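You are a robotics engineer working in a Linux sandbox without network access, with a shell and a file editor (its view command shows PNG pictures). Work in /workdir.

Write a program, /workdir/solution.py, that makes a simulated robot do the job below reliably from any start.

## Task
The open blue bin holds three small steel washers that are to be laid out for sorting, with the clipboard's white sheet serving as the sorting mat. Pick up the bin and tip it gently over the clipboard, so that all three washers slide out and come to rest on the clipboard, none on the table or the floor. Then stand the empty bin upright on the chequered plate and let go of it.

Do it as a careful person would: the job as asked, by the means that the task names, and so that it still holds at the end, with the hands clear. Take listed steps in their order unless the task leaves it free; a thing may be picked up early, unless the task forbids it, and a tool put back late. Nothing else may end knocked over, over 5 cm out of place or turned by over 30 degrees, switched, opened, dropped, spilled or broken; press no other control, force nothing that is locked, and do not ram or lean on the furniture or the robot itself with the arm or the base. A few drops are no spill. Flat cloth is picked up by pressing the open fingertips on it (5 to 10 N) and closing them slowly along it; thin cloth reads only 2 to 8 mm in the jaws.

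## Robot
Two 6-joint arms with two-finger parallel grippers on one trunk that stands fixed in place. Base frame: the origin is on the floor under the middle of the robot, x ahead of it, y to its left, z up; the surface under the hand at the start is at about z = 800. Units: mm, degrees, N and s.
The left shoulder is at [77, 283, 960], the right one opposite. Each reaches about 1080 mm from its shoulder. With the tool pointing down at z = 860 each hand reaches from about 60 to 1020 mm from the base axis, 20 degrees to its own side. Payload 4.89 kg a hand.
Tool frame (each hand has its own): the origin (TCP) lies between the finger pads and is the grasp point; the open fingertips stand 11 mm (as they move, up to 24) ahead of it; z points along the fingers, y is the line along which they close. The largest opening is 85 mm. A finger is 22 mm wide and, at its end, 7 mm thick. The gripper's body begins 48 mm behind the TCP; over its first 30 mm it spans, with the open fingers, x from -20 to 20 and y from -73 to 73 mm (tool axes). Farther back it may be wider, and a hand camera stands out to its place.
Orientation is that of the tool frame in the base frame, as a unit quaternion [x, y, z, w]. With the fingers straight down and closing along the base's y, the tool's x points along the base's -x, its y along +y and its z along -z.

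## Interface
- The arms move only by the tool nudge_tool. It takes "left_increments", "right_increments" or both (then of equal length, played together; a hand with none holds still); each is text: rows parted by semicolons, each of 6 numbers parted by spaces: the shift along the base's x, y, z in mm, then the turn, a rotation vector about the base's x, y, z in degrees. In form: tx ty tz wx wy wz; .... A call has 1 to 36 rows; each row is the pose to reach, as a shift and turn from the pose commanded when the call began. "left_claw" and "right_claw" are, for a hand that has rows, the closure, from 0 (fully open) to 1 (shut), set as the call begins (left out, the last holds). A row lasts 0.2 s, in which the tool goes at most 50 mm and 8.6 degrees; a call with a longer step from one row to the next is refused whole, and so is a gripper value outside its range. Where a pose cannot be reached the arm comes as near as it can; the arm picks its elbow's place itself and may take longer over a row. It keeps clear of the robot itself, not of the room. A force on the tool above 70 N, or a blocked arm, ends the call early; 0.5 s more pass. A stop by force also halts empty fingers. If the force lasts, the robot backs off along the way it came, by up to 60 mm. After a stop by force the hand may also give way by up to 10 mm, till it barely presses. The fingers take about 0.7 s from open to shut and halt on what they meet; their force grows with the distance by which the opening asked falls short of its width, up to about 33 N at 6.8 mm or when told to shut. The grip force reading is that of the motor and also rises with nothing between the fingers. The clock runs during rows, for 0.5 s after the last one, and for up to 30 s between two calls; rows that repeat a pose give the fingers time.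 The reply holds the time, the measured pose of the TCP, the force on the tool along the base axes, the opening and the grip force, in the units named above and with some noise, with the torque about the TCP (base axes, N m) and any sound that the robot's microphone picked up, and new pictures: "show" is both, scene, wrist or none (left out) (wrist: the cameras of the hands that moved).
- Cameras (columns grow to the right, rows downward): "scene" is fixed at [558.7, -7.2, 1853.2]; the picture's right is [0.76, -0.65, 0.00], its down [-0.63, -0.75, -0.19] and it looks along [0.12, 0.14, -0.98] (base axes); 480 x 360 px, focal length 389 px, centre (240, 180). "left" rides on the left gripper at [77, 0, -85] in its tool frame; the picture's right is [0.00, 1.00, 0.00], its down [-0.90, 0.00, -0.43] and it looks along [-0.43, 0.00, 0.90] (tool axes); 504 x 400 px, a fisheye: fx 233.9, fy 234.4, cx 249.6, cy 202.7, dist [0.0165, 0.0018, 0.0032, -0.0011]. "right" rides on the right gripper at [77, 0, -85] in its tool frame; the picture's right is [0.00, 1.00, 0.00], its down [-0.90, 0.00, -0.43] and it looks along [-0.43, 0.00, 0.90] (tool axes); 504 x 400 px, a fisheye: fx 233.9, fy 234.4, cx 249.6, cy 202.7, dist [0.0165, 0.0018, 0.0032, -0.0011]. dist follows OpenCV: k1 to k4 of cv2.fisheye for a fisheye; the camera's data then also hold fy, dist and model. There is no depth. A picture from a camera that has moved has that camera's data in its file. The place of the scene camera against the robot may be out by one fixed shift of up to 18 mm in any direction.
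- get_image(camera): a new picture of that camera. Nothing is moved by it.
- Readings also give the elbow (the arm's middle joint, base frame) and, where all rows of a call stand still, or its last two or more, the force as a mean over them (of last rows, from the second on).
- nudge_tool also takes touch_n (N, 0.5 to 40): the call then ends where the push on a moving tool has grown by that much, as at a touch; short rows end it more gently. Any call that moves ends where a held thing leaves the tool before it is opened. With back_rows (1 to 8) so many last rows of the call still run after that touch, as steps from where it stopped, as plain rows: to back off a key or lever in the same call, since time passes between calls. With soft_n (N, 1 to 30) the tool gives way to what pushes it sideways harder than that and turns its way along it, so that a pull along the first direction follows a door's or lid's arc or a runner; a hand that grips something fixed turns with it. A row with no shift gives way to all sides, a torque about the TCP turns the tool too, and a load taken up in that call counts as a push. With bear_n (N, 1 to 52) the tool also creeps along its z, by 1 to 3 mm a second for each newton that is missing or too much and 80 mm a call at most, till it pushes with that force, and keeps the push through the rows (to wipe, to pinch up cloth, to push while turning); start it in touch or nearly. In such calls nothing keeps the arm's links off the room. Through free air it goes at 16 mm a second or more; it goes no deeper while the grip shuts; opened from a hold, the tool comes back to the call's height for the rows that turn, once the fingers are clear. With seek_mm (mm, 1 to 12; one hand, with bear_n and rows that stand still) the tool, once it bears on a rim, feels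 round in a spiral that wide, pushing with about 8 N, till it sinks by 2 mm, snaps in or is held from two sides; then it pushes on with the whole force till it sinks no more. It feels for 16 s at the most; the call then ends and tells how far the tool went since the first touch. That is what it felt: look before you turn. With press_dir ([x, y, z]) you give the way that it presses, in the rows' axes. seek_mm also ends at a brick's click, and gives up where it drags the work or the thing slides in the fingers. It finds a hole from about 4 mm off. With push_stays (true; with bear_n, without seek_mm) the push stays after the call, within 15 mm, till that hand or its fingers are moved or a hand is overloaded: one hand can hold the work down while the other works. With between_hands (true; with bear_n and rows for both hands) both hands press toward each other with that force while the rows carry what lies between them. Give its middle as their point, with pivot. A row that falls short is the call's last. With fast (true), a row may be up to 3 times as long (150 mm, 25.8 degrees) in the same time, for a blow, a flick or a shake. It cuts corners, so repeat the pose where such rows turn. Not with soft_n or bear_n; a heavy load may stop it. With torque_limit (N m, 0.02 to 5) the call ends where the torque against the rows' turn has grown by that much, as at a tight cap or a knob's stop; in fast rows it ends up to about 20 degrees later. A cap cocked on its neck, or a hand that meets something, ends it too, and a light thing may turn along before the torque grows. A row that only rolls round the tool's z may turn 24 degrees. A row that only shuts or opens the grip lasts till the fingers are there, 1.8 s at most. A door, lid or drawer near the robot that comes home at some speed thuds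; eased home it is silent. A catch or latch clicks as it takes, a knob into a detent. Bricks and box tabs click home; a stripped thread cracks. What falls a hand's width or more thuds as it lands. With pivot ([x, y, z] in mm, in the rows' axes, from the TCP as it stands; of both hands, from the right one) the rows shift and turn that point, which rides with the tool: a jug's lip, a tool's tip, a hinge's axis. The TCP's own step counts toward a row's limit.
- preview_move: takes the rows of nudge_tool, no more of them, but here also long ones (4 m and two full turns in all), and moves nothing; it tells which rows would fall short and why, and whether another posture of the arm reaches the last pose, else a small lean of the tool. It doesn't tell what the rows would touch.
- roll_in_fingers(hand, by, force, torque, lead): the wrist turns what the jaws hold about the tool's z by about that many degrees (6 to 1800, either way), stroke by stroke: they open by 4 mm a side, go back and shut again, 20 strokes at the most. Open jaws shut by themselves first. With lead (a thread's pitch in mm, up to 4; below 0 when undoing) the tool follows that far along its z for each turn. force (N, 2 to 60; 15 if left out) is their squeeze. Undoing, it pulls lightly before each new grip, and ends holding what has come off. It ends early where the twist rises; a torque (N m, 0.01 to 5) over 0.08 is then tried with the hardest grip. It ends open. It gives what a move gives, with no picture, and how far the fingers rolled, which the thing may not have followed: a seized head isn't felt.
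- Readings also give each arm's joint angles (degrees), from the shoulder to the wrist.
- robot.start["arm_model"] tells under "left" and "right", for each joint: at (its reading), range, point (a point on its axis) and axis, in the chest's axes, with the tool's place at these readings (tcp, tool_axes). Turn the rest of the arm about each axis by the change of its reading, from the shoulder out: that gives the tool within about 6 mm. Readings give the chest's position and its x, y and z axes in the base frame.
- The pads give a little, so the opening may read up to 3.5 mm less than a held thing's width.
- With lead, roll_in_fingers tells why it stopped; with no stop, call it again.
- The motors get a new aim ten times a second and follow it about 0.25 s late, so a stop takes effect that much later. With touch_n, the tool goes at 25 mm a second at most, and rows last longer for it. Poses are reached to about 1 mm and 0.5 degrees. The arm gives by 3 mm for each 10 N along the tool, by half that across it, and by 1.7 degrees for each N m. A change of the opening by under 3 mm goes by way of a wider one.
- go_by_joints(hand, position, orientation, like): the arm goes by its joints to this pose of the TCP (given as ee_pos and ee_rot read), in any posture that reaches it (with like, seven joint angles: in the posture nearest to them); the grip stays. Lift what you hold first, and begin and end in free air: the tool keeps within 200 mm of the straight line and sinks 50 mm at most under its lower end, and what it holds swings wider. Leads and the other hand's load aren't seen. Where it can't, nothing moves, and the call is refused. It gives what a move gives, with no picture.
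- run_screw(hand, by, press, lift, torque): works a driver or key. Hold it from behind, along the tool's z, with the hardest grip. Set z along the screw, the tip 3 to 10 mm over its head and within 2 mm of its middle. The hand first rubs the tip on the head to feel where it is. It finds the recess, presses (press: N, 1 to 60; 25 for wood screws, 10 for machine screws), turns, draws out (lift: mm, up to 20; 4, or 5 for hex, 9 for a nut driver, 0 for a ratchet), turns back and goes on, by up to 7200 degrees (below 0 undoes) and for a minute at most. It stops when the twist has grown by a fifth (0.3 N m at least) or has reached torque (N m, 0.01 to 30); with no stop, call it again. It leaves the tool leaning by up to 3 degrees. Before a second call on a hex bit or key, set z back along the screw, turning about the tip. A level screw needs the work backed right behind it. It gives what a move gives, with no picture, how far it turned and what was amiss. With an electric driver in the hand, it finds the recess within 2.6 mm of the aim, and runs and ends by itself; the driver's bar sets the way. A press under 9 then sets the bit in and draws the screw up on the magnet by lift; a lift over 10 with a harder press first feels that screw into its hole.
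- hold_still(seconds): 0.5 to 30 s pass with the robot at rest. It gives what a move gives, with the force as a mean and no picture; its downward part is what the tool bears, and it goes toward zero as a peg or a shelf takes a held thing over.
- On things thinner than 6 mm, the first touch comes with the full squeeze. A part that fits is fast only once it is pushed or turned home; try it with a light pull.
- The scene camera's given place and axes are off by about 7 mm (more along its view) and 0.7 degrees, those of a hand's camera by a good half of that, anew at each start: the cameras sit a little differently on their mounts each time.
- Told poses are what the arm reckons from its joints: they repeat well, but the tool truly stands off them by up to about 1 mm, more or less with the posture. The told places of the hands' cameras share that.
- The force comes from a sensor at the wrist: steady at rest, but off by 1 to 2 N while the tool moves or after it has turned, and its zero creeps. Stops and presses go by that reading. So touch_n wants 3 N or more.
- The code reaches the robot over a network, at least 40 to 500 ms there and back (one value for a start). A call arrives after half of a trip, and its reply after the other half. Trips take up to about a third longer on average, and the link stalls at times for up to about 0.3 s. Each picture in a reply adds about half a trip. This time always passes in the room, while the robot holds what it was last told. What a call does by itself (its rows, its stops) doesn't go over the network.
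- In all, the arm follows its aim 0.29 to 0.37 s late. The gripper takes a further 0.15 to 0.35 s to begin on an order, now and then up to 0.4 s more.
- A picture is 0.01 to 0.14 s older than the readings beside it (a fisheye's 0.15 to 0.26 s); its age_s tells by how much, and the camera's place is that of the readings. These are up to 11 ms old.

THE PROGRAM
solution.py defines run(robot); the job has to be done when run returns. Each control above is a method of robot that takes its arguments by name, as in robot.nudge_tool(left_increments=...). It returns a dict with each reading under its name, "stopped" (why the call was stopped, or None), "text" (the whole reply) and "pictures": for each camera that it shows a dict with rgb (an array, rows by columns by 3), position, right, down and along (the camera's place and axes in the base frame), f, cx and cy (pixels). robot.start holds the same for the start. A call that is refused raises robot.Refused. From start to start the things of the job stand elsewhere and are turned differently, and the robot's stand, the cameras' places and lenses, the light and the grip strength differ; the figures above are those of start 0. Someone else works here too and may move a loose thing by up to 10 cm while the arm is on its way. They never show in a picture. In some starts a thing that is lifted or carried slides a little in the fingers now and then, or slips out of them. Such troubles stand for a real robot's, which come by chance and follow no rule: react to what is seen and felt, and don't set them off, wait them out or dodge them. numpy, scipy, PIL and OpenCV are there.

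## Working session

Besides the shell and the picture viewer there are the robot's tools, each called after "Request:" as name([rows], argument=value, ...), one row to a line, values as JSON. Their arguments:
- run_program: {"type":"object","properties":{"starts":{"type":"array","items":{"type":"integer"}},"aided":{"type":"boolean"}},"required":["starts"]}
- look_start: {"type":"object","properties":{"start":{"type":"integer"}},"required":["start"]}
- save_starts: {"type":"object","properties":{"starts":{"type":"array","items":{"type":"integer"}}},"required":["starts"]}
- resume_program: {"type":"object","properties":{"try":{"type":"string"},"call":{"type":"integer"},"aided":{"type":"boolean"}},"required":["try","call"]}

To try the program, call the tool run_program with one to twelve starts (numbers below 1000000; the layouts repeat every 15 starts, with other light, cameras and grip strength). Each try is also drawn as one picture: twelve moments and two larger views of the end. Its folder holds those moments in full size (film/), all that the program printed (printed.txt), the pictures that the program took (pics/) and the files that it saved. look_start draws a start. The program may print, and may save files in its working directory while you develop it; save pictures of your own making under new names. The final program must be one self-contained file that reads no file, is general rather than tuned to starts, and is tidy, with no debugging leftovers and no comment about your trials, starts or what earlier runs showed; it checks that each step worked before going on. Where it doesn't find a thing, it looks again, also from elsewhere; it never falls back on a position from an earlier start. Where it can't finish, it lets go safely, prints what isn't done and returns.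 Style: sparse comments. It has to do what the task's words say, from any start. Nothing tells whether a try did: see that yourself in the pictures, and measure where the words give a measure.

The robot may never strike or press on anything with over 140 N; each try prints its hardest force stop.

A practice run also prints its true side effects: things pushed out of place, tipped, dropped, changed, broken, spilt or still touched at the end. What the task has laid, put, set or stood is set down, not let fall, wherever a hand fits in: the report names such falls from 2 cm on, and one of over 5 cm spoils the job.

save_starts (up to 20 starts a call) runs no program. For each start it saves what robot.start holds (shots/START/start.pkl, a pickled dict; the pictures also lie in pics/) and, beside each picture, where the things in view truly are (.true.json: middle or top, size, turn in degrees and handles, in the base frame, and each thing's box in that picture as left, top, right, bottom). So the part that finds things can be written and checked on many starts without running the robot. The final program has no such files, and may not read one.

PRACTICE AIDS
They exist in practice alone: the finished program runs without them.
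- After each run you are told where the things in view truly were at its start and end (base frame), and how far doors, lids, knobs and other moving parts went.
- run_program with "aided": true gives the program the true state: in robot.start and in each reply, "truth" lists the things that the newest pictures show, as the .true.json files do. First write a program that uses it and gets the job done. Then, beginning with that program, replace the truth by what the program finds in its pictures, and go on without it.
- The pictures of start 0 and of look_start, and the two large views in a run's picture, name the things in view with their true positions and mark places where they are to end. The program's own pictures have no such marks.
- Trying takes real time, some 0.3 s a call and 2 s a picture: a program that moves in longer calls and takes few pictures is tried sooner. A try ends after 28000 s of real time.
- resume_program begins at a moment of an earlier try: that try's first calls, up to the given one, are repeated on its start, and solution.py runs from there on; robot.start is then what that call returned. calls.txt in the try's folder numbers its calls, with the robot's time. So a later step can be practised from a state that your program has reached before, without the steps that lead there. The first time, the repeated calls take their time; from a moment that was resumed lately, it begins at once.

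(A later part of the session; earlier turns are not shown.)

Request:
run_program(starts=[100,101,102,103,104,105,106,107,108,109,110,111])

```text
start 100: the program ran to its end; ended at 90 s after 55 calls; force stops 0; side effects: none; picture: runs/023_start100/film.png
truly, at the start (base frame, mm): parts bin middle [680.0, -179.0, 862.0], turned 90.0 degrees; clipboard middle [555.0, 73.0, 809.0], turned -162.0 degrees; washer middle [695.0, -199.0, 805.0], turned -90.0 degrees; washer middle [680.0, -159.0, 805.0], turned -90.0 degrees; washer middle [660.0, -189.0, 805.0], turned -90.0 degrees; chequered calibration plate middle [876.0, 178.0, 810.0], turned 126.0 degrees
truly, at the end (base frame, mm): parts bin middle [877.0, 175.0, 882.0], turned 35.0 degrees; clipboard middle [555.0, 73.0, 809.0], turned -162.0 degrees; washer middle [570.0, 98.0, 806.0], turned -26.0 degrees; washer middle [523.0, 110.0, 806.0], turned -1.0 degrees; washer middle [542.0, 86.0, 806.0], turned 42.0 degrees; chequered calibration plate middle [876.0, 178.0, 810.0], turned 126.0 degrees; camera swivel middle [480.0, -681.0, 1404.0], turned to -0.0 degrees (shut -75.0, open 30.0); upper clamp knob middle [539.0, -646.0, 1109.0], turned to 0.0 degrees (shut 0.0, open 180.0); depth camera middle [499.0, -670.0, 1475.0], turned to 20.0 degrees (shut 0.0, open 35.0)
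truly, parts that move: camera swivel turns from -75 (shut) to 30 (open) degrees: -0 at the start, -0 to -0 on the way, -0 at the end; upper clamp knob turns from 0 (shut) to 180 (open) degrees: 0 at the start, 0 to 0 on the way, 0 at the end; depth camera turns from 0 (shut) to 35 (open) degrees: 20 at the start, 20 to 20 on the way, 20 at the end

start 101: the program ran to its end; ended at 101 s after 50 calls; force stops 0; side effects: none; picture: runs/023_start101/film.png
truly, at the start (base frame, mm): parts bin middle [780.0, -9.0, 862.0], turned 90.0 degrees; clipboard middle [693.0, 473.0, 809.0], turned 41.0 degrees; washer middle [795.0, -29.0, 805.0], turned -90.0 degrees; washer middle [780.0, 11.0, 805.0], turned -90.0 degrees; washer middle [760.0, -19.0, 805.0], turned -90.0 degrees; chequered calibration plate middle [1073.0, 341.0, 810.0], turned 88.0 degrees
truly, at the end (base frame, mm): parts bin middle [1069.0, 331.0, 882.0], turned 148.0 degrees; clipboard middle [693.0, 473.0, 809.0], turned 41.0 degrees; washer middle [737.0, 470.0, 806.0], turned 41.0 degrees; washer middle [688.0, 446.0, 806.0], turned 45.0 degrees; washer middle [715.0, 460.0, 806.0], turned 47.0 degrees; chequered calibration plate middle [1073.0, 341.0, 810.0], turned 88.0 degrees; camera swivel middle [580.0, -681.0, 1404.0], turned to -0.0 degrees (shut -75.0, open 30.0); depth camera middle [599.0, -670.0, 1475.0], turned to 20.0 degrees (shut 0.0, open 35.0); upper clamp knob middle [639.0, -646.0, 1109.0], turned to 0.0 degrees (shut 0.0, open 180.0)
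truly, parts that move: upper clamp knob turns from 0 (shut) to 180 (open) degrees: 0 at the start, 0 to 0 on the way, 0 at the end; camera swivel turns from -75 (shut) to 30 (open) degrees: -0 at the start, -0 to -0 on the way, -0 at the end; depth camera turns from 0 (shut) to 35 (open) degrees: 20 at the start, 20 to 20 on the way, 20 at the end

start 102: the program ran to its end; ended at 182 s after 122 calls; force stops 0; side effects: none; picture: runs/023_start102/film.png
truly, at the start (base frame, mm): parts bin middle [670.0, 187.0, 862.0], turned -90.0 degrees; clipboard middle [659.0, -232.0, 809.0], turned -115.0 degrees; washer middle [655.0, 207.0, 805.0], turned 90.0 degrees; washer middle [670.0, 167.0, 805.0], turned 90.0 degrees; washer middle [690.0, 197.0, 805.0], turned 90.0 degrees; chequered calibration plate middle [349.0, 22.0, 810.0], turned -89.0 degrees; yellow cylinder middle [330.0, -453.0, 896.0], turned 90.0 degrees
truly, at the end (base frame, mm): parts bin middle [348.0, 23.0, 882.0], turned -179.0 degrees; clipboard middle [659.0, -232.0, 809.0], turned -115.0 degrees; washer middle [665.0, -269.0, 808.0], turned -21.0 degrees; washer middle [650.0, -243.0, 806.0], turned -64.0 degrees; washer middle [652.0, -271.0, 806.0], turned -1.0 degrees; chequered calibration plate middle [349.0, 22.0, 810.0], turned -89.0 degrees; yellow cylinder middle [330.0, -453.0, 896.0], turned 90.0 degrees
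Not done: only 2 of the 3 washers were seen on the clipboard.

start 103: the program ran to its end; ended at 86 s after 48 calls; force stops 0; side effects: none; picture: runs/023_start103/film.png
truly, at the start (base frame, mm): parts bin middle [687.0, -190.0, 862.0], turned 90.0 degrees; clipboard middle [587.0, 100.0, 809.0], turned 0.0 degrees; washer middle [702.0, -210.0, 805.0], turned -90.0 degrees; washer middle [687.0, -170.0, 805.0], turned -90.0 degrees; washer middle [667.0, -200.0, 805.0], turned -90.0 degrees; chequered calibration plate middle [896.0, 155.0, 810.0], turned 19.0 degrees
truly, at the end (base frame, mm): parts bin middle [893.0, 154.0, 882.0], turned 106.0 degrees; clipboard middle [587.0, 100.0, 809.0], turned 0.0 degrees; washer middle [600.0, 92.0, 806.0], turned -8.0 degrees; washer middle [551.0, 87.0, 808.0], turned 5.0 degrees; washer middle [569.0, 77.0, 806.0], turned 34.0 degrees; chequered calibration plate middle [896.0, 155.0, 810.0], turned 19.0 degrees

start 104: the program ran to its end; ended at 86 s after 49 calls; force stops 0; side effects: none; picture: runs/023_start104/film.png
truly, at the start (base frame, mm): parts bin middle [730.0, -53.0, 862.0], turned 90.0 degrees; clipboard middle [601.0, 203.0, 809.0], turned -14.0 degrees; washer middle [745.0, -73.0, 805.0], turned -90.0 degrees; washer middle [730.0, -33.0, 805.0], turned -90.0 degrees; washer middle [710.0, -63.0, 805.0], turned -90.0 degrees; chequered calibration plate middle [927.0, 401.0, 810.0], turned -178.0 degrees
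truly, at the end (base frame, mm): parts bin middle [925.0, 401.0, 882.0], turned 136.0 degrees; clipboard middle [601.0, 203.0, 809.0], turned -14.0 degrees; washer middle [614.0, 199.0, 806.0], turned 8.0 degrees; washer middle [566.0, 198.0, 806.0], turned 20.0 degrees; washer middle [590.0, 199.0, 806.0], turned 46.0 degrees; chequered calibration plate middle [927.0, 401.0, 810.0], turned -178.0 degrees; camera swivel middle [530.0, -681.0, 1404.0], turned to -0.0 degrees (shut -75.0, open 30.0); depth camera middle [549.0, -670.0, 1475.0], turned to 20.0 degrees (shut 0.0, open 35.0); upper clamp knob middle [589.0, -646.0, 1109.0], turned to 0.0 degrees (shut 0.0, open 180.0)
truly, parts that move: upper clamp knob turns from 0 (shut) to 180 (open) degrees: 0 at the start, 0 to 0 on the way, 0 at the end; camera swivel turns from -75 (shut) to 30 (open) degrees: -0 at the start, -0 to -0 on the way, -0 at the end; depth camera turns from 0 (shut) to 35 (open) degrees: 20 at the start, 20 to 20 on the way, 20 at the end

start 105: the program ran to its end; ended at 85 s after 49 calls; force stops 0; side effects: none; picture: runs/023_start105/film.png
truly, at the start (base frame, mm): parts bin middle [730.0, -119.0, 862.0], turned 90.0 degrees; clipboard middle [579.0, 144.0, 809.0], turned 5.0 degrees; washer middle [745.0, -139.0, 805.0], turned -90.0 degrees; washer middle [730.0, -99.0, 805.0], turned -90.0 degrees; washer middle [710.0, -129.0, 805.0], turned -90.0 degrees; chequered calibration plate middle [960.0, 193.0, 810.0], turned 49.0 degrees
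truly, at the end (base frame, mm): parts bin middle [966.0, 187.0, 882.0], turned 139.0 degrees; clipboard middle [579.0, 144.0, 809.0], turned 5.0 degrees; washer middle [612.0, 141.0, 806.0], turned -15.0 degrees; washer middle [560.0, 133.0, 806.0], turned 16.0 degrees; washer middle [585.0, 114.0, 806.0], turned 43.0 degrees; chequered calibration plate middle [960.0, 193.0, 810.0], turned 49.0 degrees

start 106: the program ran to its end; ended at 162 s after 103 calls; force stops 0; side effects: none; picture: runs/023_start106/film.png
truly, at the start (base frame, mm): parts bin middle [730.0, -271.0, 862.0], turned 90.0 degrees; clipboard middle [581.0, 13.0, 809.0], turned 0.0 degrees; washer middle [745.0, -291.0, 805.0], turned -90.0 degrees; washer middle [730.0, -251.0, 805.0], turned -90.0 degrees; washer middle [710.0, -281.0, 805.0], turned -90.0 degrees; chequered calibration plate middle [914.0, 101.0, 810.0], turned -26.0 degrees; upper clamp knob middle [589.0, -646.0, 1109.0], turned to 0.0 degrees (shut 0.0, open 180.0)
truly, at the end (base frame, mm): parts bin middle [907.0, 101.0, 882.0], turned 63.0 degrees; clipboard middle [581.0, 13.0, 809.0], turned 0.0 degrees; washer middle [592.0, -21.0, 806.0], turned 1.0 degrees; washer middle [550.0, 15.0, 806.0], turned 5.0 degrees; washer middle [572.0, 5.0, 806.0], turned 64.0 degrees; chequered calibration plate middle [914.0, 101.0, 810.0], turned -26.0 degrees; camera swivel middle [530.0, -681.0, 1404.0], turned to -0.0 degrees (shut -75.0, open 30.0); depth camera middle [549.0, -670.0, 1475.0], turned to 20.0 degrees (shut 0.0, open 35.0); upper clamp knob middle [589.0, -646.0, 1109.0], turned to 0.0 degrees (shut 0.0, open 180.0)
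truly, parts that move: upper clamp knob turns from 0 (shut) to 180 (open) degrees: 0 at the start, 0 to 0 on the way, 0 at the end; camera swivel turns from -75 (shut) to 30 (open) degrees: -0 at the start, -0 to -0 on the way, -0 at the end; depth camera turns from 0 (shut) to 35 (open) degrees: 20 at the start, 20 to 20 on the way, 20 at the end

start 107: the program ran to its end; ended at 100 s after 59 calls; force stops 0; side effects: none; picture: runs/023_start107/film.png
truly, at the start (base frame, mm): parts bin middle [780.0, -39.0, 862.0], turned 90.0 degrees; clipboard middle [626.0, 208.0, 809.0], turned -3.0 degrees; washer middle [795.0, -59.0, 805.0], turned -90.0 degrees; washer middle [780.0, -19.0, 805.0], turned -90.0 degrees; washer middle [760.0, -49.0, 805.0], turned -90.0 degrees; chequered calibration plate middle [1116.0, 286.0, 810.0], turned 80.0 degrees
truly, at the end (base frame, mm): parts bin middle [1113.0, 281.0, 882.0], turned 124.0 degrees; clipboard middle [626.0, 208.0, 809.0], turned -3.0 degrees; washer middle [642.0, 178.0, 806.0], turned 14.0 degrees; washer middle [583.0, 175.0, 806.0], turned 105.0 degrees; washer middle [612.0, 211.0, 806.0], turned -105.0 degrees; chequered calibration plate middle [1116.0, 286.0, 810.0], turned 80.0 degrees; camera swivel middle [580.0, -681.0, 1404.0], turned to -0.0 degrees (shut -75.0, open 30.0); depth camera middle [599.0, -670.0, 1475.0], turned to 20.0 degrees (shut 0.0, open 35.0); upper clamp knob middle [639.0, -645.0, 1109.0], turned to 0.0 degrees (shut 0.0, open 180.0)
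truly, parts that move: camera swivel turns from -75 (shut) to 30 (open) degrees: -0 at the start, -0 to -0 on the way, -0 at the end; depth camera turns from 0 (shut) to 35 (open) degrees: 20 at the start, 20 to 20 on the way, 20 at the end; upper clamp knob turns from 0 (shut) to 180 (open) degrees: 0 at the start, 0 to 0 on the way, 0 at the end

start 108: the program ran to its end; ended at 162 s after 83 calls; force stops 0; side effects: none; picture: runs/023_start108/film.png
truly, at the start (base frame, mm): parts bin middle [680.0, -375.0, 862.0], turned 90.0 degrees; clipboard middle [570.0, -35.0, 809.0], turned 6.0 degrees; washer middle [695.0, -395.0, 805.0], turned -90.0 degrees; washer middle [680.0, -355.0, 805.0], turned -90.0 degrees; washer middle [660.0, -385.0, 805.0], turned -90.0 degrees; chequered calibration plate middle [856.0, 47.0, 810.0], turned -19.0 degrees
truly, at the end (base frame, mm): parts bin middle [853.0, 44.0, 882.0], turned 101.0 degrees; clipboard middle [570.0, -35.0, 809.0], turned 6.0 degrees; washer middle [597.0, -62.0, 806.0], turned -40.0 degrees; washer middle [561.0, -23.0, 806.0], turned -44.0 degrees; washer middle [580.0, -46.0, 806.0], turned -32.0 degrees; chequered calibration plate middle [856.0, 47.0, 810.0], turned -19.0 degrees

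start 109: the program ran to its end; ended at 113 s after 54 calls; force stops 0; side effects: none; picture: runs/023_start109/film.png
truly, at the start (base frame, mm): parts bin middle [828.0, -140.0, 862.0], turned 90.0 degrees; clipboard middle [629.0, 187.0, 809.0], turned -126.0 degrees; washer middle [843.0, -160.0, 805.0], turned -90.0 degrees; washer middle [828.0, -120.0, 805.0], turned -90.0 degrees; washer middle [808.0, -150.0, 805.0], turned -90.0 degrees; chequered calibration plate middle [1093.0, 244.0, 810.0], turned 142.0 degrees
truly, at the end (base frame, mm): parts bin middle [1084.0, 245.0, 882.0], turned 51.0 degrees; clipboard middle [629.0, 187.0, 809.0], turned -126.0 degrees; washer middle [611.0, 193.0, 806.0], turned 52.0 degrees; washer middle [578.0, 157.0, 806.0], turned 63.0 degrees; washer middle [596.0, 174.0, 806.0], turned 95.0 degrees; chequered calibration plate middle [1093.0, 244.0, 810.0], turned 141.0 degrees; camera swivel middle [530.0, -731.0, 1404.0], turned to -0.0 degrees (shut -75.0, open 30.0)
truly, parts that move: camera swivel turns from -75 (shut) to 30 (open) degrees: -0 at the start, -0 to -0 on the way, -0 at the end

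start 110: the program ran to its end; ended at 78 s after 49 calls; force stops 0; side effects: none; picture: runs/023_start110/film.png
truly, at the start (base frame, mm): parts bin middle [680.0, -261.0, 862.0], turned 90.0 degrees; clipboard middle [623.0, 70.0, 809.0], turned 140.0 degrees; washer middle [695.0, -281.0, 805.0], turned -90.0 degrees; washer middle [680.0, -241.0, 805.0], turned -90.0 degrees; washer middle [660.0, -271.0, 805.0], turned -90.0 degrees; chequered calibration plate middle [937.0, 171.0, 810.0], turned 104.0 degrees
truly, at the end (base frame, mm): parts bin middle [940.0, 176.0, 882.0], turned 102.0 degrees; clipboard middle [623.0, 70.0, 809.0], turned 140.0 degrees; washer middle [650.0, 82.0, 806.0], turned 21.0 degrees; washer middle [609.0, 109.0, 806.0], turned -13.0 degrees; washer middle [626.0, 87.0, 806.0], turned 3.0 degrees; chequered calibration plate middle [937.0, 171.0, 810.0], turned 104.0 degrees; camera swivel middle [480.0, -681.0, 1404.0], turned to -0.0 degrees (shut -75.0, open 30.0); upper clamp knob middle [539.0, -645.0, 1109.0], turned to 0.0 degrees (shut 0.0, open 180.0); depth camera middle [499.0, -670.0, 1475.0], turned to 20.0 degrees (shut 0.0, open 35.0)
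truly, parts that move: upper clamp knob turns from 0 (shut) to 180 (open) degrees: 0 at the start, 0 to 0 on the way, 0 at the end; camera swivel turns from -75 (shut) to 30 (open) degrees: -0 at the start, -0 to -0 on the way, -0 at the end; depth camera turns from 0 (shut) to 35 (open) degrees: 20 at the start, 20 to 20 on the way, 20 at the end

start 111: the program ran to its end; ended at 91 s after 48 calls; force stops 0; side effects: none; picture: runs/023_start111/film.png
truly, at the start (base frame, mm): parts bin middle [730.0, -170.0, 862.0], turned 90.0 degrees; clipboard middle [630.0, 143.0, 809.0], turned 54.0 degrees; washer middle [745.0, -190.0, 805.0], turned -90.0 degrees; washer middle [730.0, -150.0, 805.0], turned -90.0 degrees; washer middle [710.0, -180.0, 805.0], turned -90.0 degrees; chequered calibration plate middle [988.0, 108.0, 810.0], turned 20.0 degrees
truly, at the end (base frame, mm): parts bin middle [990.0, 98.0, 882.0], turned 108.0 degrees; clipboard middle [630.0, 143.0, 809.0], turned 54.0 degrees; washer middle [653.0, 117.0, 806.0], turned -14.0 degrees; washer middle [604.0, 114.0, 806.0], turned 20.0 degrees; washer middle [633.0, 138.0, 806.0], turned 86.0 degrees; chequered calibration plate middle [988.0, 108.0, 810.0], turned 20.0 degrees; camera swivel middle [530.0, -731.0, 1404.0], turned to -0.0 degrees (shut -75.0, open 30.0)
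truly, parts that move: camera swivel turns from -75 (shut) to 30 (open) degrees: -0 at the start, -0 to -0 on the way, -0 at the end
```

```bash
cd /workdir && ls && ls runs | tail -20 && cmp solution.py final_v1.py && wc -l solution.py src/*.py
```

```text
build.sh
cam.py
data.py
dev_hooks.py
dev_tail.py
exp1.py
exp2.py
final.py
final_v1.py
hook.py
kin0.py
lib.py
mc_bin.txt
mc_fall.txt
mc_plate.txt
mc_sheet.txt
mont.py
pics
runs
shots
sol.py
solution.py
src
src_v1
src_v2
src_v3
start0
summ.py
t_bin.py
t_cal.py
t_dbg.py
t_fit.py
t_flat.py
t_hold.py
t_in.py
t_in2.py
t_in3.py
t_in4.py
t_lift.py
t_mc.py
t_plan.py
t_re.py
t_top.py
t_track.py
t_wash.py
t_wash2.py
t_wash3.py
v
viz.py
wdata.py
021_start65
021_start66
021_start67
021_start68
021_start72
021_start74
022_start61
022_start77
023_start100
023_start101
023_start102
023_start103
023_start104
023_start105
023_start106
023_start107
023_start108
023_start109
023_start110
023_start111
  1199 solution.py
    98 src/a_base.py
    97 src/b_view.py
   122 src/c_flat.py
   137 src/d_bin.py
    69 src/e_arm.py
   219 src/f_plan.py
   476 src/g_job.py
  2417 total
```

```bash
cd /workdir && cat solution.py | sed -n 1,620p
```

```text
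"""Tip the washers out of the blue bin onto the clipboard, then stand the bin on the plate."""
from itertools import product

import cv2
import numpy as np
from scipy import fft
from scipy.optimize import least_squares
from scipy.spatial.distance import cdist
from scipy.spatial.transform import Rotation

TABLE = 800.0
SHEET_TOP = TABLE + 5
PLATE_TOP = TABLE + 20
SHEET = np.array([105.0, 148.0])  # half sizes; the clip is at the +y end
CLIP = (-50.0, 50.0, 102.0, 137.0)
PLATE = np.array([122.0, 92.0])
SQUARE = 25.0
POST_RADIUS, POST_HEIGHT = 45.0, 192.0
WASHER_RADII = 6.3, 11.8

# Bin frame: origin under its middle, x toward the low front wall, z up.
BIN_L, BIN_W, BIN_H = 116.0, 74.6, 124.4
LIP_H, GAP_W, WALL_Y, DRAFT = 68.0, 63.3, 72.0, 3.6
BIN_CORNERS = np.array([[x * (BIN_L - inset), y * (BIN_W - inset), z]
                        for x in (-1, 1) for y in (-1, 1) for z, inset in ((0, DRAFT), (BIN_H, 0))])
BIN_MIDDLE = np.array([0, 0, BIN_H / 2])

HANDS = ("left", "right")
OUTWARD = {"left": 1, "right": -1}
DOWN = np.diag([-1.0, 1.0, -1.0])
inv = np.linalg.inv
norm = np.linalg.norm


def turn(axis, degrees):
    angle = np.radians(np.asarray(degrees, float))
    j, k = (axis + 1) % 3, (axis + 2) % 3
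    R = np.zeros(angle.shape + (3, 3))
    R[..., axis, axis] = 1
    R[..., j, j] = R[..., k, k] = np.cos(angle)
    R[..., k, j] = np.sin(angle)
    R[..., j, k] = -np.sin(angle)
    return R


def frame(R, p):
    R, p = np.asarray(R, float), np.asarray(p, float)
    P = np.zeros(np.broadcast_shapes(R.shape[:-2], p.shape[:-1]) + (4, 4))
    P[..., :3, :3], P[..., :3, 3], P[..., 3, 3] = R, p, 1
    return P


def shift(x=0.0, y=0.0, z=0.0):
    return frame(np.eye(3), [x, y, z])


def flat(x, y, z, yaw):
    return frame(turn(2, yaw), [x, y, z])


def apply(P, points):
    origin = P[..., None, :3, 3] if P.ndim > 2 else P[:3, 3]
    return np.asarray(points, float) @ np.swapaxes(P[..., :3, :3], -1, -2) + origin


def wrap(degrees, period=360):
    return (degrees + period / 2) % period - period / 2


def yaw_of(P):
    return np.degrees(np.arctan2(-P[0, 1], P[1, 1]))


def tilt_of(P):
    return np.degrees(np.arccos(np.clip(P[2, 2], -1, 1)))


def rotvec(A, B):
    return Rotation.from_matrix(B[:3, :3] @ A[:3, :3].T).as_rotvec(degrees=True)


def apart(A, B):
    return norm(B[:3, 3] - A[:3, 3]), norm(rotvec(A, B))


def moved_by(A, B, period=360):
    """How far a thing on the table has shifted, with its turn counted at 2 mm a degree."""
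    return norm(B[:3, 3] - A[:3, 3]) + 2 * abs(wrap(yaw_of(B) - yaw_of(A), period))


def line(A, B, mm=35.0, degrees=6.0):
    distance, angle = apart(A, B)
    count = int(np.ceil(max(1, distance / mm, angle / degrees)))
    t = np.arange(1, count + 1)[:, None] / count
    R = Rotation.from_rotvec(t * rotvec(A, B), degrees=True).as_matrix() @ A[:3, :3]
    return frame(R, A[:3, 3] + t * (B[:3, 3] - A[:3, 3]))


def disc(radius):
    return cv2.getStructuringElement(cv2.MORPH_ELLIPSE, (2 * radius + 1, 2 * radius + 1))


def grow(mask, radius):
    return cv2.dilate(mask.astype(np.uint8), disc(radius)) > 0


def without_specks(mask, least):
    _, labels, stats, _ = cv2.connectedComponentsWithStats(mask.astype(np.uint8))
    return mask & (stats[:, cv2.CC_STAT_AREA] > least)[labels]


class View:
    """One picture, its camera model, and masks of the bin's blue and of what hides the table."""

    def __init__(self, picture, arms, gripper=None):
        self.rgb = np.asarray(picture["rgb"], np.float32)
        self.position = np.array(picture["position"], float)
        axes = np.array([picture["right"], picture["down"], picture["along"]], float).T
        self.axes = Rotation.from_matrix(axes).as_matrix()
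        self.focal = np.array([picture["f"], picture.get("fy", picture["f"])], float)
        self.centre = np.array([picture["cx"], picture["cy"]], float)
        self.on_hand = picture.get("model") == "fisheye"
        self.dist = np.array(picture["dist"], float) if self.on_hand else None

        smooth = cv2.GaussianBlur(self.rgb, (0, 0), 0.8)
        grey = smooth.mean(2)
        self.white = np.percentile(grey, 85)
        pale = (grey > 0.75 * self.white) & (smooth.max(2) < 250)
        cast = np.median(smooth[pale], 0) if pale.sum() > 200 else np.ones(3)
        self.colour = smooth * (cast.mean() / cast)
        r, g, b = self.colour.transpose(2, 0, 1)
        tint = b - (r + g) / 2
        core = (tint > 0.24 * b + 2) & (b - g > 0.5 * (b - r)) & (b - r > 0.7 * (b - g))
        core = cv2.morphologyEx(core.astype(np.uint8), cv2.MORPH_OPEN, disc(1)).astype(np.float32)
        level = cv2.blur(tint * core, (7, 7)) / (cv2.blur(core, (7, 7)) + 1e-6)
        self.blue = ~grow(core == 0, 2) | (grow(core, 2) & (tint > 0.5 * level))
        self.plain = tint < 0.15 * b + 1
        self.dark = (grey < 0.42 * self.white) & ~self.blue
        if gripper is None:
            _, labels = cv2.connectedComponents(self.dark.astype(np.uint8))
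            rim = np.unique(np.concatenate([labels[0], labels[-1], labels[:, 0], labels[:, -1]]))
            self.gripper, self.unsure = np.isin(labels, rim[rim > 0]), self.dark
        else:
            self.gripper = self.unsure = gripper
        self.hidden = grow(self.gripper | self.blue, 3) | self.behind(arms)

    def behind(self, spheres):
        """Mask of the pixels that these spheres (x, y, z, radius) cover, leaving out those at the camera itself."""
        height, width = self.blue.shape
        rays = self.rays(np.dstack(np.meshgrid(np.arange(1, width, 3), np.arange(1, height, 3))))
        offsets = spheres[:, :3] - self.position
        away = norm(offsets, axis=1) > 150
        tangents = np.sqrt((offsets[away] ** 2).sum(1) - (spheres[away, 3] + 14) ** 2)
        covered = (rays @ offsets[away].T > tangents).any(-1)
        return cv2.resize(covered.astype(np.uint8), (width, height), interpolation=cv2.INTER_NEAREST) > 0

    def distort(self, angle):
        return 1 + sum(k * angle ** (2 * i + 2) for i, k in enumerate(self.dist))

    def project(self, points):
        v = (np.asarray(points, float) - self.position) @ self.axes
        if not self.on_hand:
            return v[..., :2] / np.maximum(v[..., 2:], 1e-3) * self.focal + self.centre
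        r = np.hypot(v[..., 0], v[..., 1]) + 1e-9
        angle = np.minimum(np.arctan2(r, v[..., 2]), 1.6)
        return v[..., :2] * (angle * self.distort(angle) / r)[..., None] * self.focal + self.centre

    def rays(self, pixels):
        m = (np.asarray(pixels, float) - self.centre) / self.focal
        if self.on_hand:
            angle = bent = norm(m, axis=-1, keepdims=True) + 1e-9
            for _ in range(5):
                angle = bent / self.distort(angle)
            v = np.concatenate([m * np.sin(angle) / bent, np.cos(angle)], -1)
        else:
            v = np.concatenate([m, np.ones_like(m[..., :1])], -1)
        return v / norm(v, axis=-1, keepdims=True) @ self.axes.T

    def on_level(self, pixels, z):
        d = self.rays(pixels)
        return self.position + d * ((z - self.position[2]) / np.minimum(d[..., 2:], -1e-3))

    def sample(self, image, points, outside=0):
        uv = self.project(points).astype(np.float32)
        return cv2.remap(image.astype(np.float32), uv[..., 0], uv[..., 1], cv2.INTER_LINEAR,
                         borderMode=cv2.BORDER_CONSTANT, borderValue=outside)


def grid(half, step):
    """Points of a level square about the origin; x runs along the columns, y along the rows."""
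    ticks = (np.arange(2 * round(half / step)) - round(half / step) + 0.5) * step
    x, y = np.meshgrid(ticks, ticks)
    return np.dstack([x, y, np.zeros_like(x)])


CELL, MOST_ERROR = 4.0, 28.0
DOUBT = 0.35  # taken off a match's score for each view that could see the whole thing


def coarse(layers):
    return np.array([cv2.resize(layer.astype(np.float32), None, fx=0.5, fy=0.5, interpolation=cv2.INTER_AREA)
                     for layer in layers])


def top_view(view, points):
    grey = view.sample(view.rgb.mean(2), points)
    steep = (view.position[2] - points[..., 2]) > 0.3 * norm(points - view.position, axis=-1)
    return grey + 8, (view.sample(view.hidden, points, 1) < 0.1) & steep


def within(points, x0, x1, y0, y1):
    x, y = points[..., 0], points[..., 1]
    return ((x > x0) & (x < x1) & (y > y0) & (y < y1)).astype(np.float32)


class Sheet:
    """The clipboard from above: a pale outline, the clip, a column of print and a blank rest."""
    level, reach, period = SHEET_TOP, 192, 360

    @staticmethod
    def features(view, points):
        grey, seen = top_view(view, points)
        soft = np.log(cv2.GaussianBlur(grey, (0, 0), 1.5))
        gy, gx = np.gradient(soft)
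        size = np.sqrt(gx ** 2 + gy ** 2 + 0.006 ** 2)
        fine = cv2.GaussianBlur(grey, (0, 0), 0.8)
        ink = 1 - fine / cv2.morphologyEx(fine, cv2.MORPH_CLOSE, np.ones((7, 7)))
        metal = 1 - fine / cv2.morphologyEx(fine, cv2.MORPH_CLOSE, np.ones((25, 25)))
        seen = ~grow(~seen, 3)
        ink, metal = np.clip((ink - 0.02) / 0.05, 0, 1) - 0.1, np.clip((metal - 0.1) / 0.3, 0, 1) - 0.15
        return coarse([layer * seen for layer in (gx / size, gy / size, ink, metal, 1)])

    @staticmethod
    def pattern(local):
        def softened(x0, x1, y0, y1):
            return cv2.GaussianBlur(within(local, x0, x1, y0, y1), (0, 0), 1.5)

        w, h = SHEET
        gy, gx = np.gradient(softened(-w, w, -h, h))
        clip = within(local, *CLIP)
        text = within(local, -85, -22, -125, 85)
        blank = within(local, 8, w - 10, -h + 10, 92) + within(local, -w + 10, 8, -h + 10, -130)
        plain = within(local, -w + 8, w - 8, -h + 8, 92)
        whole = np.hypot(gx, gy) / 200 + within(local, -w, w, -h, h) / 10500
        return coarse([gx / 250, gy / 250, text / 2000 - blank / 3000, clip / 1400 - plain / 3500, -DOUBT * whole])


class Plate:
    """The plate from above: a chequer of 8 by 6 squares in a white border."""
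    level, reach, period = PLATE_TOP, 160, 180

    @staticmethod
    def features(view, points):
        grey, seen = top_view(view, points)
        grey = cv2.GaussianBlur(grey, (0, 0), 1.0)
        black = np.clip((0.8 - grey / cv2.dilate(grey, np.ones((17, 17)))) / 0.3, 0, 1)
        return coarse([(black - 0.25) * seen, seen])

    @staticmethod
    def pattern(local):
        board = within(local, -4 * SQUARE, 4 * SQUARE, -3 * SQUARE, 3 * SQUARE)
        squares = np.floor(local[..., :2] / SQUARE).sum(-1) % 2
        border = within(local, -PLATE[0], PLATE[0], -PLATE[1], PLATE[1]) - board
        return coarse([(board * (2 * squares - 1) - 0.7 * border) / 1000, -DOUBT * (board + border) / 2800])


FLATS = {"sheet": Sheet, "plate": Plate}


def match_flat(kind, views, centre, radius, yaws):
    """Best score and pose within radius of centre; each camera's vote is allowed its likely error."""
    steps, spare = round(radius / CELL), round(MOST_ERROR / CELL)
    origin = np.array([centre[0], centre[1], kind.level])
    points = grid((steps + spare) * CELL + kind.reach, CELL / 2) + origin
    size = (fft.next_fast_len(len(points) // 2, real=True),) * 2
    spectra = [fft.rfft2(kind.features(view, points), size) for view in views]
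    errors = [min(MOST_ERROR, (3 if view.on_hand else 20) + 0.008 * norm(view.position - origin) ** 2
                  / max(view.position[2] - kind.level, 50)) for view in views]
    stencil, span = grid(kind.reach, CELL / 2), 2 * (steps + spare) + 1
    best = -np.inf, None
    for yaw in yaws:
        pattern = fft.rfft2(kind.pattern(stencil @ turn(2, yaw)), size).conj()
        total = 0
        for error, spectrum in zip(errors, spectra):
            vote = fft.irfft2((spectrum * pattern).sum(0), size)[:span, :span]
            loose = cv2.dilate(vote, disc(max(1, int(error / CELL))))
            total = total + loose + min(0.6, (5 / error) ** 2) * (vote - loose)
        _, score, _, (column, row) = cv2.minMaxLoc(total[spare:-spare, spare:-spare].astype(np.float32))
        if score > best[0]:
            x, y = origin[:2] + CELL * (np.array([column, row]) - steps)
            best = score, flat(x, y, kind.level, yaw)
    return best


def refine_flat(kind, views, pose, radius):
    return match_flat(kind, views, pose[:2, 3], radius, yaw_of(pose) + np.arange(-3, 4))


def find_flat(kind, views, centre=(750, 0), radius=650):
    return refine_flat(kind, views, match_flat(kind, views, centre, radius, np.arange(0, kind.period, 5))[1], 20)


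def count_washers(view, sheet):
    """Number of rings of a washer's size on the sheet, told by the direction of their two edges."""
    local = grid(160, 1.0)
    points = apply(sheet, (local + [0, 0, 2]).reshape(-1, 3)).reshape(local.shape)
    in_bin = cv2.morphologyEx(view.blue.astype(np.uint8), cv2.MORPH_CLOSE, disc(15))
    gy, gx = np.gradient(np.log(cv2.GaussianBlur(top_view(view, points)[0], (0, 0), 0.6)))
    edges = (gx + 1j * gy) ** 2 / (gx ** 2 + gy ** 2 + 0.012 ** 2) * (view.sample(in_bin, points, 1) < 0.1)
    offsets = np.add.outer(1j * np.arange(-16, 17), np.arange(-16, 17))
    rims = [np.exp(-(np.abs(offsets) - radius) ** 2 / 2) for radius in WASHER_RADII]
    ring = np.mean([rim / rim.sum() for rim in rims], 0) * np.exp(2j * np.angle(offsets))
    score = cv2.filter2D(edges.real, -1, ring.real) + cv2.filter2D(edges.imag, -1, ring.imag)
    score *= within(local, -SHEET[0], SHEET[0], -SHEET[1], CLIP[2] - 22)
    return int(((score == cv2.dilate(score, disc(6))) & (score > 0.43)).sum())


BOX_EDGES = np.array([(i, i | bit) for i in range(8) for bit in (1, 2, 4) if not i & bit])
NOTCH = np.array([[BIN_L, -GAP_W, BIN_H], [BIN_L, -GAP_W, LIP_H], [BIN_L, GAP_W, LIP_H], [BIN_L, GAP_W, BIN_H]])
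MOUTH = np.array([[BIN_L, -1, BIN_H], [-BIN_L, -1, BIN_H], [-BIN_L, 1, BIN_H], [BIN_L, 1, BIN_H]]) * [1, WALL_Y - 1, 1]
LABEL = np.array([[BIN_L, y, z] for y, z in ((-55, 31), (-55, 56), (55, 56), (55, 31), (-55, 31))])


def outside_chain(chain, eye, rays):
    normals = np.cross(chain[:-1] - eye, chain[1:] - eye)
    normals *= (-np.sign(normals @ (chain.mean(0) - eye)) / norm(normals, axis=1))[:, None]
    return (rays @ normals.T).max(1)


def outside_bin(pose, eye, rays):
    """Angle by which each ray misses the bin's blue; below zero where it hits."""
    eye, rays = (eye - pose[:3, 3]) @ pose[:3, :3], rays @ pose[:3, :3]
    corners = BIN_CORNERS - eye
    normals = np.cross(corners[BOX_EDGES[:, 0]], corners[BOX_EDGES[:, 1]])
    normals *= (-np.sign(normals @ corners.mean(0)) / norm(normals, axis=1))[:, None]
    outline = normals[(normals @ corners.T).max(1) < 1e-6]
    if len(outline) == 0:
        return np.full(len(rays), -1.0)
    miss = (rays @ outline.T).max(1)
    if (eye[2] > BIN_H) != (eye[0] > BIN_L):
        miss = np.maximum(miss, -np.maximum(outside_chain(NOTCH, eye, rays), outside_chain(MOUTH, eye, rays)))
    if eye[0] > BIN_L:
        miss = np.maximum(miss, -outside_chain(LABEL, eye, rays))
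    return miss


class Outline:
    """Rays along the border between blue and background near a place, and rays to either side of it."""

    def __init__(self, view, near, radius=260.0):
        self.eye, self.focal, self.on_hand = view.position, view.focal[0], view.on_hand
        far = norm(near - self.eye)
        blue = without_specks(view.blue, 3000 if far < 300 else 60)
        clear = without_specks(view.plain & ~view.unsure & ~view.blue, 1500 if far < 300 else 0)
        border = blue & grow(~blue, 1) & grow(clear, 3) & ~grow(view.unsure & ~grow(blue, 1), 2)
        widest = np.sqrt(1 - (radius / far) ** 2) if far > radius else -1

        def pick(mask, most):
            rays = view.rays(np.argwhere(mask)[:, ::-1])
            rays = rays[rays @ (near - self.eye) / far > widest]
            return rays[::1 + len(rays) // most]

        self.border = pick(border, 300)
        self.inner = pick(blue & ~grow(~blue, 1), 800)
        self.outer = pick(clear & grow(blue, 25), 1500)

    def error(self, pose, eye):
        return outside_bin(pose, eye, self.border) * self.focal + 0.5


def fit_bin(outlines, guess, freedom, pivot=(0, 0, 0)):
    """Fit the bin to the outlines; freedom is the spread allowed for its shift and turn in its own axes."""
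    outlines = [o for o in outlines if len(o.border) > 25]
    if not outlines:
        return guess, 0.0
    slack = np.array([[2.0 if o.on_hand else 14.0] for o in outlines]) * (len(outlines) > 1)

    def unpack(u):
        step = u[:6] * freedom
        R = Rotation.from_rotvec(step[3:], degrees=True).as_matrix()
        pose = guess @ frame(R, step[:3] + pivot - R @ pivot)
        return pose, [o.eye for o in outlines] + u[6:].reshape(-1, 3) * slack

    def residuals(u, scale):
        pose, eyes = unpack(u)
        e = np.concatenate([o.error(pose, eye) for o, eye in zip(outlines, eyes)]) / scale
        return np.concatenate([0.5 * np.sign(e) * np.sqrt(np.log1p(e * e)), u])

    u = np.zeros(6 + 3 * len(outlines))
    for scale in (8.0, 3.0, 1.2):
        u = least_squares(residuals, u, args=(scale,), method="lm", max_nfev=12 * len(u), xtol=1e-3, ftol=1e-3).x
    pose, eyes = unpack(u)
    border, inner, outer = [], [], []
    for o, eye in zip(outlines, eyes):
        border.append(np.abs(o.error(pose, eye)) < 2.5)
        inner.append(outside_bin(pose, eye, o.inner) * o.focal < 1)
        outer.append(outside_bin(pose, eye, o.outer) * o.focal > -2)
    border, inner, outer = (np.concatenate(hits).mean() for hits in (border, inner, outer))
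    return pose, float(border * inner * outer ** 2)


ON_TABLE = np.array([60, 60, 0.3, 0.05, 0.05, 25])
STANDING = np.array([60, 60, 8, 3, 3, 25])
ON_END = np.array([8, 60, 60, 25, 3, 3])
IN_FINGERS = np.array([15, 1.5, 15, 2.5, 15, 1.5])


def blobs_on_table(view, mask, z, least, most):
    """Middles of the patches whose area, seen at height z, lies in the given range."""
    _, _, stats, middles = cv2.connectedComponentsWithStats(mask.astype(np.uint8))
    found = []
    for area, middle in zip(stats[1:, cv2.CC_STAT_AREA], middles[1:]):
        p = view.on_level(middle, z)
        size = area * (norm(p - view.position) / view.focal[0]) ** 2
        if area > 60 and least < size < most and 150 < p[0] < 1350 and abs(p[1]) < 950:
            found.append((size, p))
    return [p for _, p in sorted(found, key=lambda item: -item[0])]


def find_bin(views, tipped_yaw=None):
    """The bin standing upright or, if it may have tipped toward tipped_yaw, on its front."""
    places = []
    for view in views:
        for p in blobs_on_table(view, grow(view.blue, 1), TABLE + BIN_H / 2, 9000, 110000):
            if all(norm(p - q) > 90 for q in places):
                places.append(p)
    fits = [(None, 0.0)]
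    for p in places[:4]:
        outlines = [Outline(view, p) for view in views]
        pose, _ = max((fit_bin(outlines, flat(p[0], p[1], TABLE, yaw), ON_TABLE) for yaw in (0, 45, 90, 135)),
                      key=lambda fit: fit[1])
        fits += [fit_bin(outlines, pose @ flat(0, 0, 0, yaw), ON_TABLE if tipped_yaw is None else STANDING)
                 for yaw in (0, 180)]
        if tipped_yaw is not None:
            on_end = flat(p[0], p[1], TABLE, tipped_yaw) @ frame(turn(1, 90), [-BIN_H / 2, 0, BIN_L])
            fits.append(fit_bin(outlines, on_end, ON_END, BIN_MIDDLE))
    return max(fits, key=lambda fit: fit[1])


def find_post(views):
    """Foot of the yellow post, by how much of its axis shows yellow; None if it is out of sight."""
    feet = grid(900, 15) + [700, 0, 0]
    votes = np.zeros(feet.shape[:2])
    for view in views:
        r, g, b = view.colour.transpose(2, 0, 1)
        yellow = (g > 0.96 * r) & (b < 0.75 * g) & (g > 0.4 * view.white)
        evidence = cv2.blur(np.where(yellow, 1.0, np.where(view.hidden, 0.0, -0.5)), (7, 7))
        for z in np.linspace(TABLE + 10, TABLE + POST_HEIGHT - 30, 6):
            votes += view.sample(evidence, feet + [0, 0, z]) / 6
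    if votes.max() < 0.3:
        return None
    return feet[votes > 0.9 * votes.max()].mean(0)[:2]


# The left arm's geometry; the right arm is its mirror image.
PAN_AXIS = np.array([60.0, 420.0, 960.0])
UPPER_ARM, FOREARM, SIDE_STEP, WRIST_STEP, HAND_LENGTH = 425.0, 392.0, 134.0, 100.0, 242.0
TOOL_AT_ZERO = np.array([[-1.0, 0, 0], [0, 0, -1], [0, -1, 0]])
LOWEST = np.array([-100, -55, 0, -60, 10, -173])
HIGHEST = np.array([100, 108, 160, 265, 166, 173])
PARKED = np.array([-5.0, -30, 100, 100, 90, 0])

# Spheres (x, y, z, radius) that cover the column, upper arm, forearm, two wrist links and the hand.
LINK_SPHERES = [
    [(0, 0, -110, 70), (0, 0, 0, 68), (0, -80, 0, 64), (0, -150, 0, 66)],
    [(0, -138, z, 56) for z in range(70, 400, 60)] + [(0, y, UPPER_ARM, 63) for y in (-150, -80, -15)],
    [(0, -7, z, 46) for z in range(80, 360, 52)],
    [(0, y, 0, 47) for y in (12, -40, -90)] + [(x, -SIDE_STEP, 0, 47) for x in (-20, 35)],
    [(0, 0, z, 46) for z in (-262, -215, -165)],
    [(0, 0, -115, 43), (0, 0, -72, 38), (84, 0, -103, 32)],
]
RADII = np.array([sphere[3] for link in LINK_SPHERES for sphere in link], float)
LINK_OF = np.array([i for i, link in enumerate(LINK_SPHERES) for _ in link])
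SELF_PAIRS = np.argwhere(LINK_OF[None] - LINK_OF[:, None] >= np.where(LINK_OF == 1, 2, 3)[:, None]).T


def mirrored(hand, poses):
    mirror = np.diag([1.0, OUTWARD[hand], 1, 1])
    return mirror @ poses @ mirror


def joints_for(hand, poses):
    """Joint angles with the elbow up, and how much reach is left over."""
    poses = mirrored(hand, poses)
    R = poses[:, :3, :3]
    wrist = poses[:, :3, 3] - HAND_LENGTH * R[:, :, 2] - PAN_AXIS
    radius = np.hypot(wrist[:, 0], wrist[:, 1])
    pan = -np.degrees(np.arctan2(wrist[:, 1], wrist[:, 0]) + np.arcsin(np.minimum(1, SIDE_STEP / radius)))
    M = turn(2, pan) @ R @ TOOL_AT_ZERO.T
    pitch = np.arctan2(M[:, 0, 1], M[:, 2, 1])
    out = np.sqrt(np.maximum(radius ** 2 - SIDE_STEP ** 2, 0)) - WRIST_STEP * np.cos(pitch)
    up = wrist[:, 2] + WRIST_STEP * np.sin(pitch)
    span = np.hypot(out, up)
    elbow = np.arccos(np.clip((span ** 2 - UPPER_ARM ** 2 - FOREARM ** 2) / (2 * UPPER_ARM * FOREARM), -1, 1))
    lift = np.arctan2(out, up) - np.arctan2(FOREARM * np.sin(elbow), UPPER_ARM + FOREARM * np.cos(elbow))
    bend = wrap(np.degrees(lift + elbow - pitch) - 103) + 103
    swing, roll = np.arccos(np.clip(M[:, 1, 1], -1, 1)), np.arctan2(M[:, 1, 0], -M[:, 1, 2])
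    q = np.column_stack([pan, np.degrees(lift), np.degrees(elbow), bend, np.degrees(swing), np.degrees(roll)])
    return q, np.minimum(UPPER_ARM + FOREARM - span, radius - SIDE_STEP - 40)


def arm_at(hand, q):
    """Tool poses and sphere centres for rows of joint angles."""
    column = frame(turn(2, -q[:, 0]), PAN_AXIS)
    upper = column @ frame(turn(1, q[:, 1]), [0, 0, 0])
    fore = upper @ frame(turn(1, q[:, 2]), [0, 0, UPPER_ARM])
    wrist = fore @ frame(turn(1, -q[:, 3]), [0, 0, FOREARM])
    tool = (wrist @ frame(turn(0, q[:, 4]) @ turn(1, q[:, 5]) @ TOOL_AT_ZERO, [WRIST_STEP, -SIDE_STEP, 0])
            @ shift(z=HAND_LENGTH))
    links = column, upper, fore, wrist, tool, tool
    spheres = [apply(link, np.array(own)[:, :3]) for link, own in zip(links, LINK_SPHERES)]
    return mirrored(hand, tool), np.concatenate(spheres, 1) * [1, OUTWARD[hand], 1]


def other(hand):
    return HANDS[1 - HANDS.index(hand)]


def gap_to_bin(bins, points):
    local = apply(inv(bins), points) - BIN_MIDDLE
    return norm(np.maximum(np.abs(local) - [BIN_L, BIN_W, BIN_H / 2], 0), axis=-1)


CARRY = TABLE + 62
HOVER = 70.0
# Place along the wall, lean of the tool, and what the poorer hold or view costs.
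GRASPS = ((-15, 38, 0), (-40, 38, 0.7), (-15, 45, 1), (-20, 30, 0.7), (-60, 38, 2), (-40, 45, 1.7), (-40, 22, 2.5))
LAST_TILT = 122.0
STUCK = 40.0  # cost of a plan that cannot end the job without a new grasp
IMPOSSIBLE = np.inf


def grasp(side, along, lean):
    """Tool pose in the bin's frame: astride a side wall, leaning back, the palm on the rim, the camera looking in."""
    depth = 48 * np.cos(np.radians(lean)) - 11.5 * np.sin(np.radians(lean))
    return frame(turn(1, 180 - lean) @ turn(2, 180), [along, side * WALL_Y, BIN_H - depth])


def at_height(bins, heights):
    bins = bins.copy()
    bins[:, 2, 3] += heights - apply(bins, BIN_CORNERS)[..., 2].min(1)
    return bins


def levelling(pose):
    """Bin poses that take it to carrying height and turn it level about its middle."""
    tilt = np.degrees(np.arctan2(-pose[2, 0], pose[2, 2]))
    R = turn(2, yaw_of(pose)) @ turn(1, np.linspace(tilt, 0, 2 + int(abs(tilt) / 6))[int(abs(tilt) < 20):])
    return at_height(frame(R, apply(pose, BIN_MIDDLE) - R @ BIN_MIDDLE), CARRY)


def pouring(sheet, yaw, lag, tilts):
    """Bin poses for these tilts: from lag away, the lip comes down close to the sheet, just short of its middle."""
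    tilts = np.atleast_1d(tilts).astype(float)
    R = turn(2, yaw) @ turn(1, tilts)
    lip = apply(sheet, [0, -15, 0]) - 30 * turn(2, yaw)[:, 0]
    anchor = np.column_stack([np.interp(tilts, (30, 90), (0, BIN_L)), 0 * tilts, LIP_H + 0 * tilts])
    origin = lip - np.einsum("nij,nj->ni", R, anchor) + np.outer(np.interp(tilts, (0, 80), (1, 0)), lag)
    heights = np.interp(tilts, (0, 25, 70, 88, 99), (CARRY - SHEET_TOP, 41, 41, 22, 10))
    return at_height(frame(R, origin), SHEET_TOP + heights)


def carrying(start, end, long_way, detour):
    """Level bin poses from start to end, bowed sideways by detour."""
    swing = wrap(yaw_of(end) - yaw_of(start))
    swing -= 360 * np.sign(swing) * long_way
    travel = end[:3, 3] - start[:3, 3]
    count = int(max(1, (norm(travel) + 2 * abs(detour)) / 25, abs(swing) / 5)) + 1
    t = np.arange(1, count + 1) / count
    sideways = np.cross([0, 0, 1], travel) / (norm(travel) + 1e-6)
    places = start[:3, 3] + np.outer(t, travel) + np.outer(np.sin(np.pi * t) * detour, sideways)
    return frame(turn(2, yaw_of(start) + t * swing), places), abs(swing) / 150 + abs(detour) / 150


class Planner:
    """Costs and choices for one hand, with the other hand parked."""

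    def __init__(self, hand, post, things):
        self.hand = hand
        self.nearest = min(pose[0, 3] for pose in things)  # the table may end just short of this
        across = [pose[1, 3] for pose in things] + ([] if post is None else [post[1]])
        self.sides = min(-480, min(across) - 100), max(480, max(across) + 100)
        self.obstacles = np.column_stack([arm_at(other(hand), PARKED[None])[1][0], RADII + 15])
        if post is not None:
            stack = [(*post, z, POST_RADIUS + 25) for z in np.linspace(TABLE + 20, TABLE + POST_HEIGHT - 30, 4)]
            self.obstacles = np.vstack([self.obstacles, stack])

    def cost(self, tools, bins=None):
        """Grows as the path nears a joint limit, the end of reach or a collision."""
        q, reach = joints_for(self.hand, tools)
        room = np.minimum(q - LOWEST, HIGHEST - q)[:, [0, 1, 3, 4, 5]].min()
        room = min(room, HIGHEST[2] - q[:, 2].max())
        if room < 0 or reach.min() < 4 or np.abs(np.diff(q, axis=0)).max(initial=0) > 35:
            return IMPOSSIBLE
        spheres = arm_at(self.hand, q)[1]
        moving, radii = spheres[:, LINK_OF > 0], RADII[LINK_OF > 0]
        a, b = SELF_PAIRS
        gaps = [(norm(spheres[:, a] - spheres[:, b], axis=-1) - RADII[a] - RADII[b]).min() - 10,
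                (moving[..., 2] - radii).min() - PLATE_TOP,
                (cdist(moving.reshape(-1, 3), self.obstacles[:, :3]) - self.obstacles[:, 3]
                 - np.tile(radii, len(q))[:, None]).min()]
        if bins is not None:
            gaps.append((gap_to_bin(bins, spheres[:, LINK_OF < 5]) - RADII[LINK_OF < 5]).min() - 15)
            gaps.append((gap_to_bin(bins, self.obstacles[:, :3]) - self.obstacles[:, 3]).min())
        if min(gaps) < 0:
            return IMPOSSIBLE
        across = spheres[:, LINK_OF > 1, 1]
        beside = max(self.sides[0] - across.min(), across.max() - self.sides[1])
        shortfall = np.maximum(0, 1 - np.array([room / 20, reach.min() / 25, *np.divide(gaps, 50)]))
        return (shortfall ** 2).sum() + max(0, beside / 80) ** 2

    def free_move(self, start, end, standing=None):
        """Cost and tool path between two poses, through the joints, raised where something is in the way."""
        q0, q1 = joints_for(self.hand, np.array([start, end]))[0]
        t = np.linspace(0, 1, int(np.abs(q1 - q0).max() / 5) + 4)[:, None]
        direct = arm_at(self.hand, q0 + t * (q1 - q0))[0]
        direct[-1] = end
        options = []
        for rise in (0, 50, 100, 160):
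            tools = direct.copy()
```

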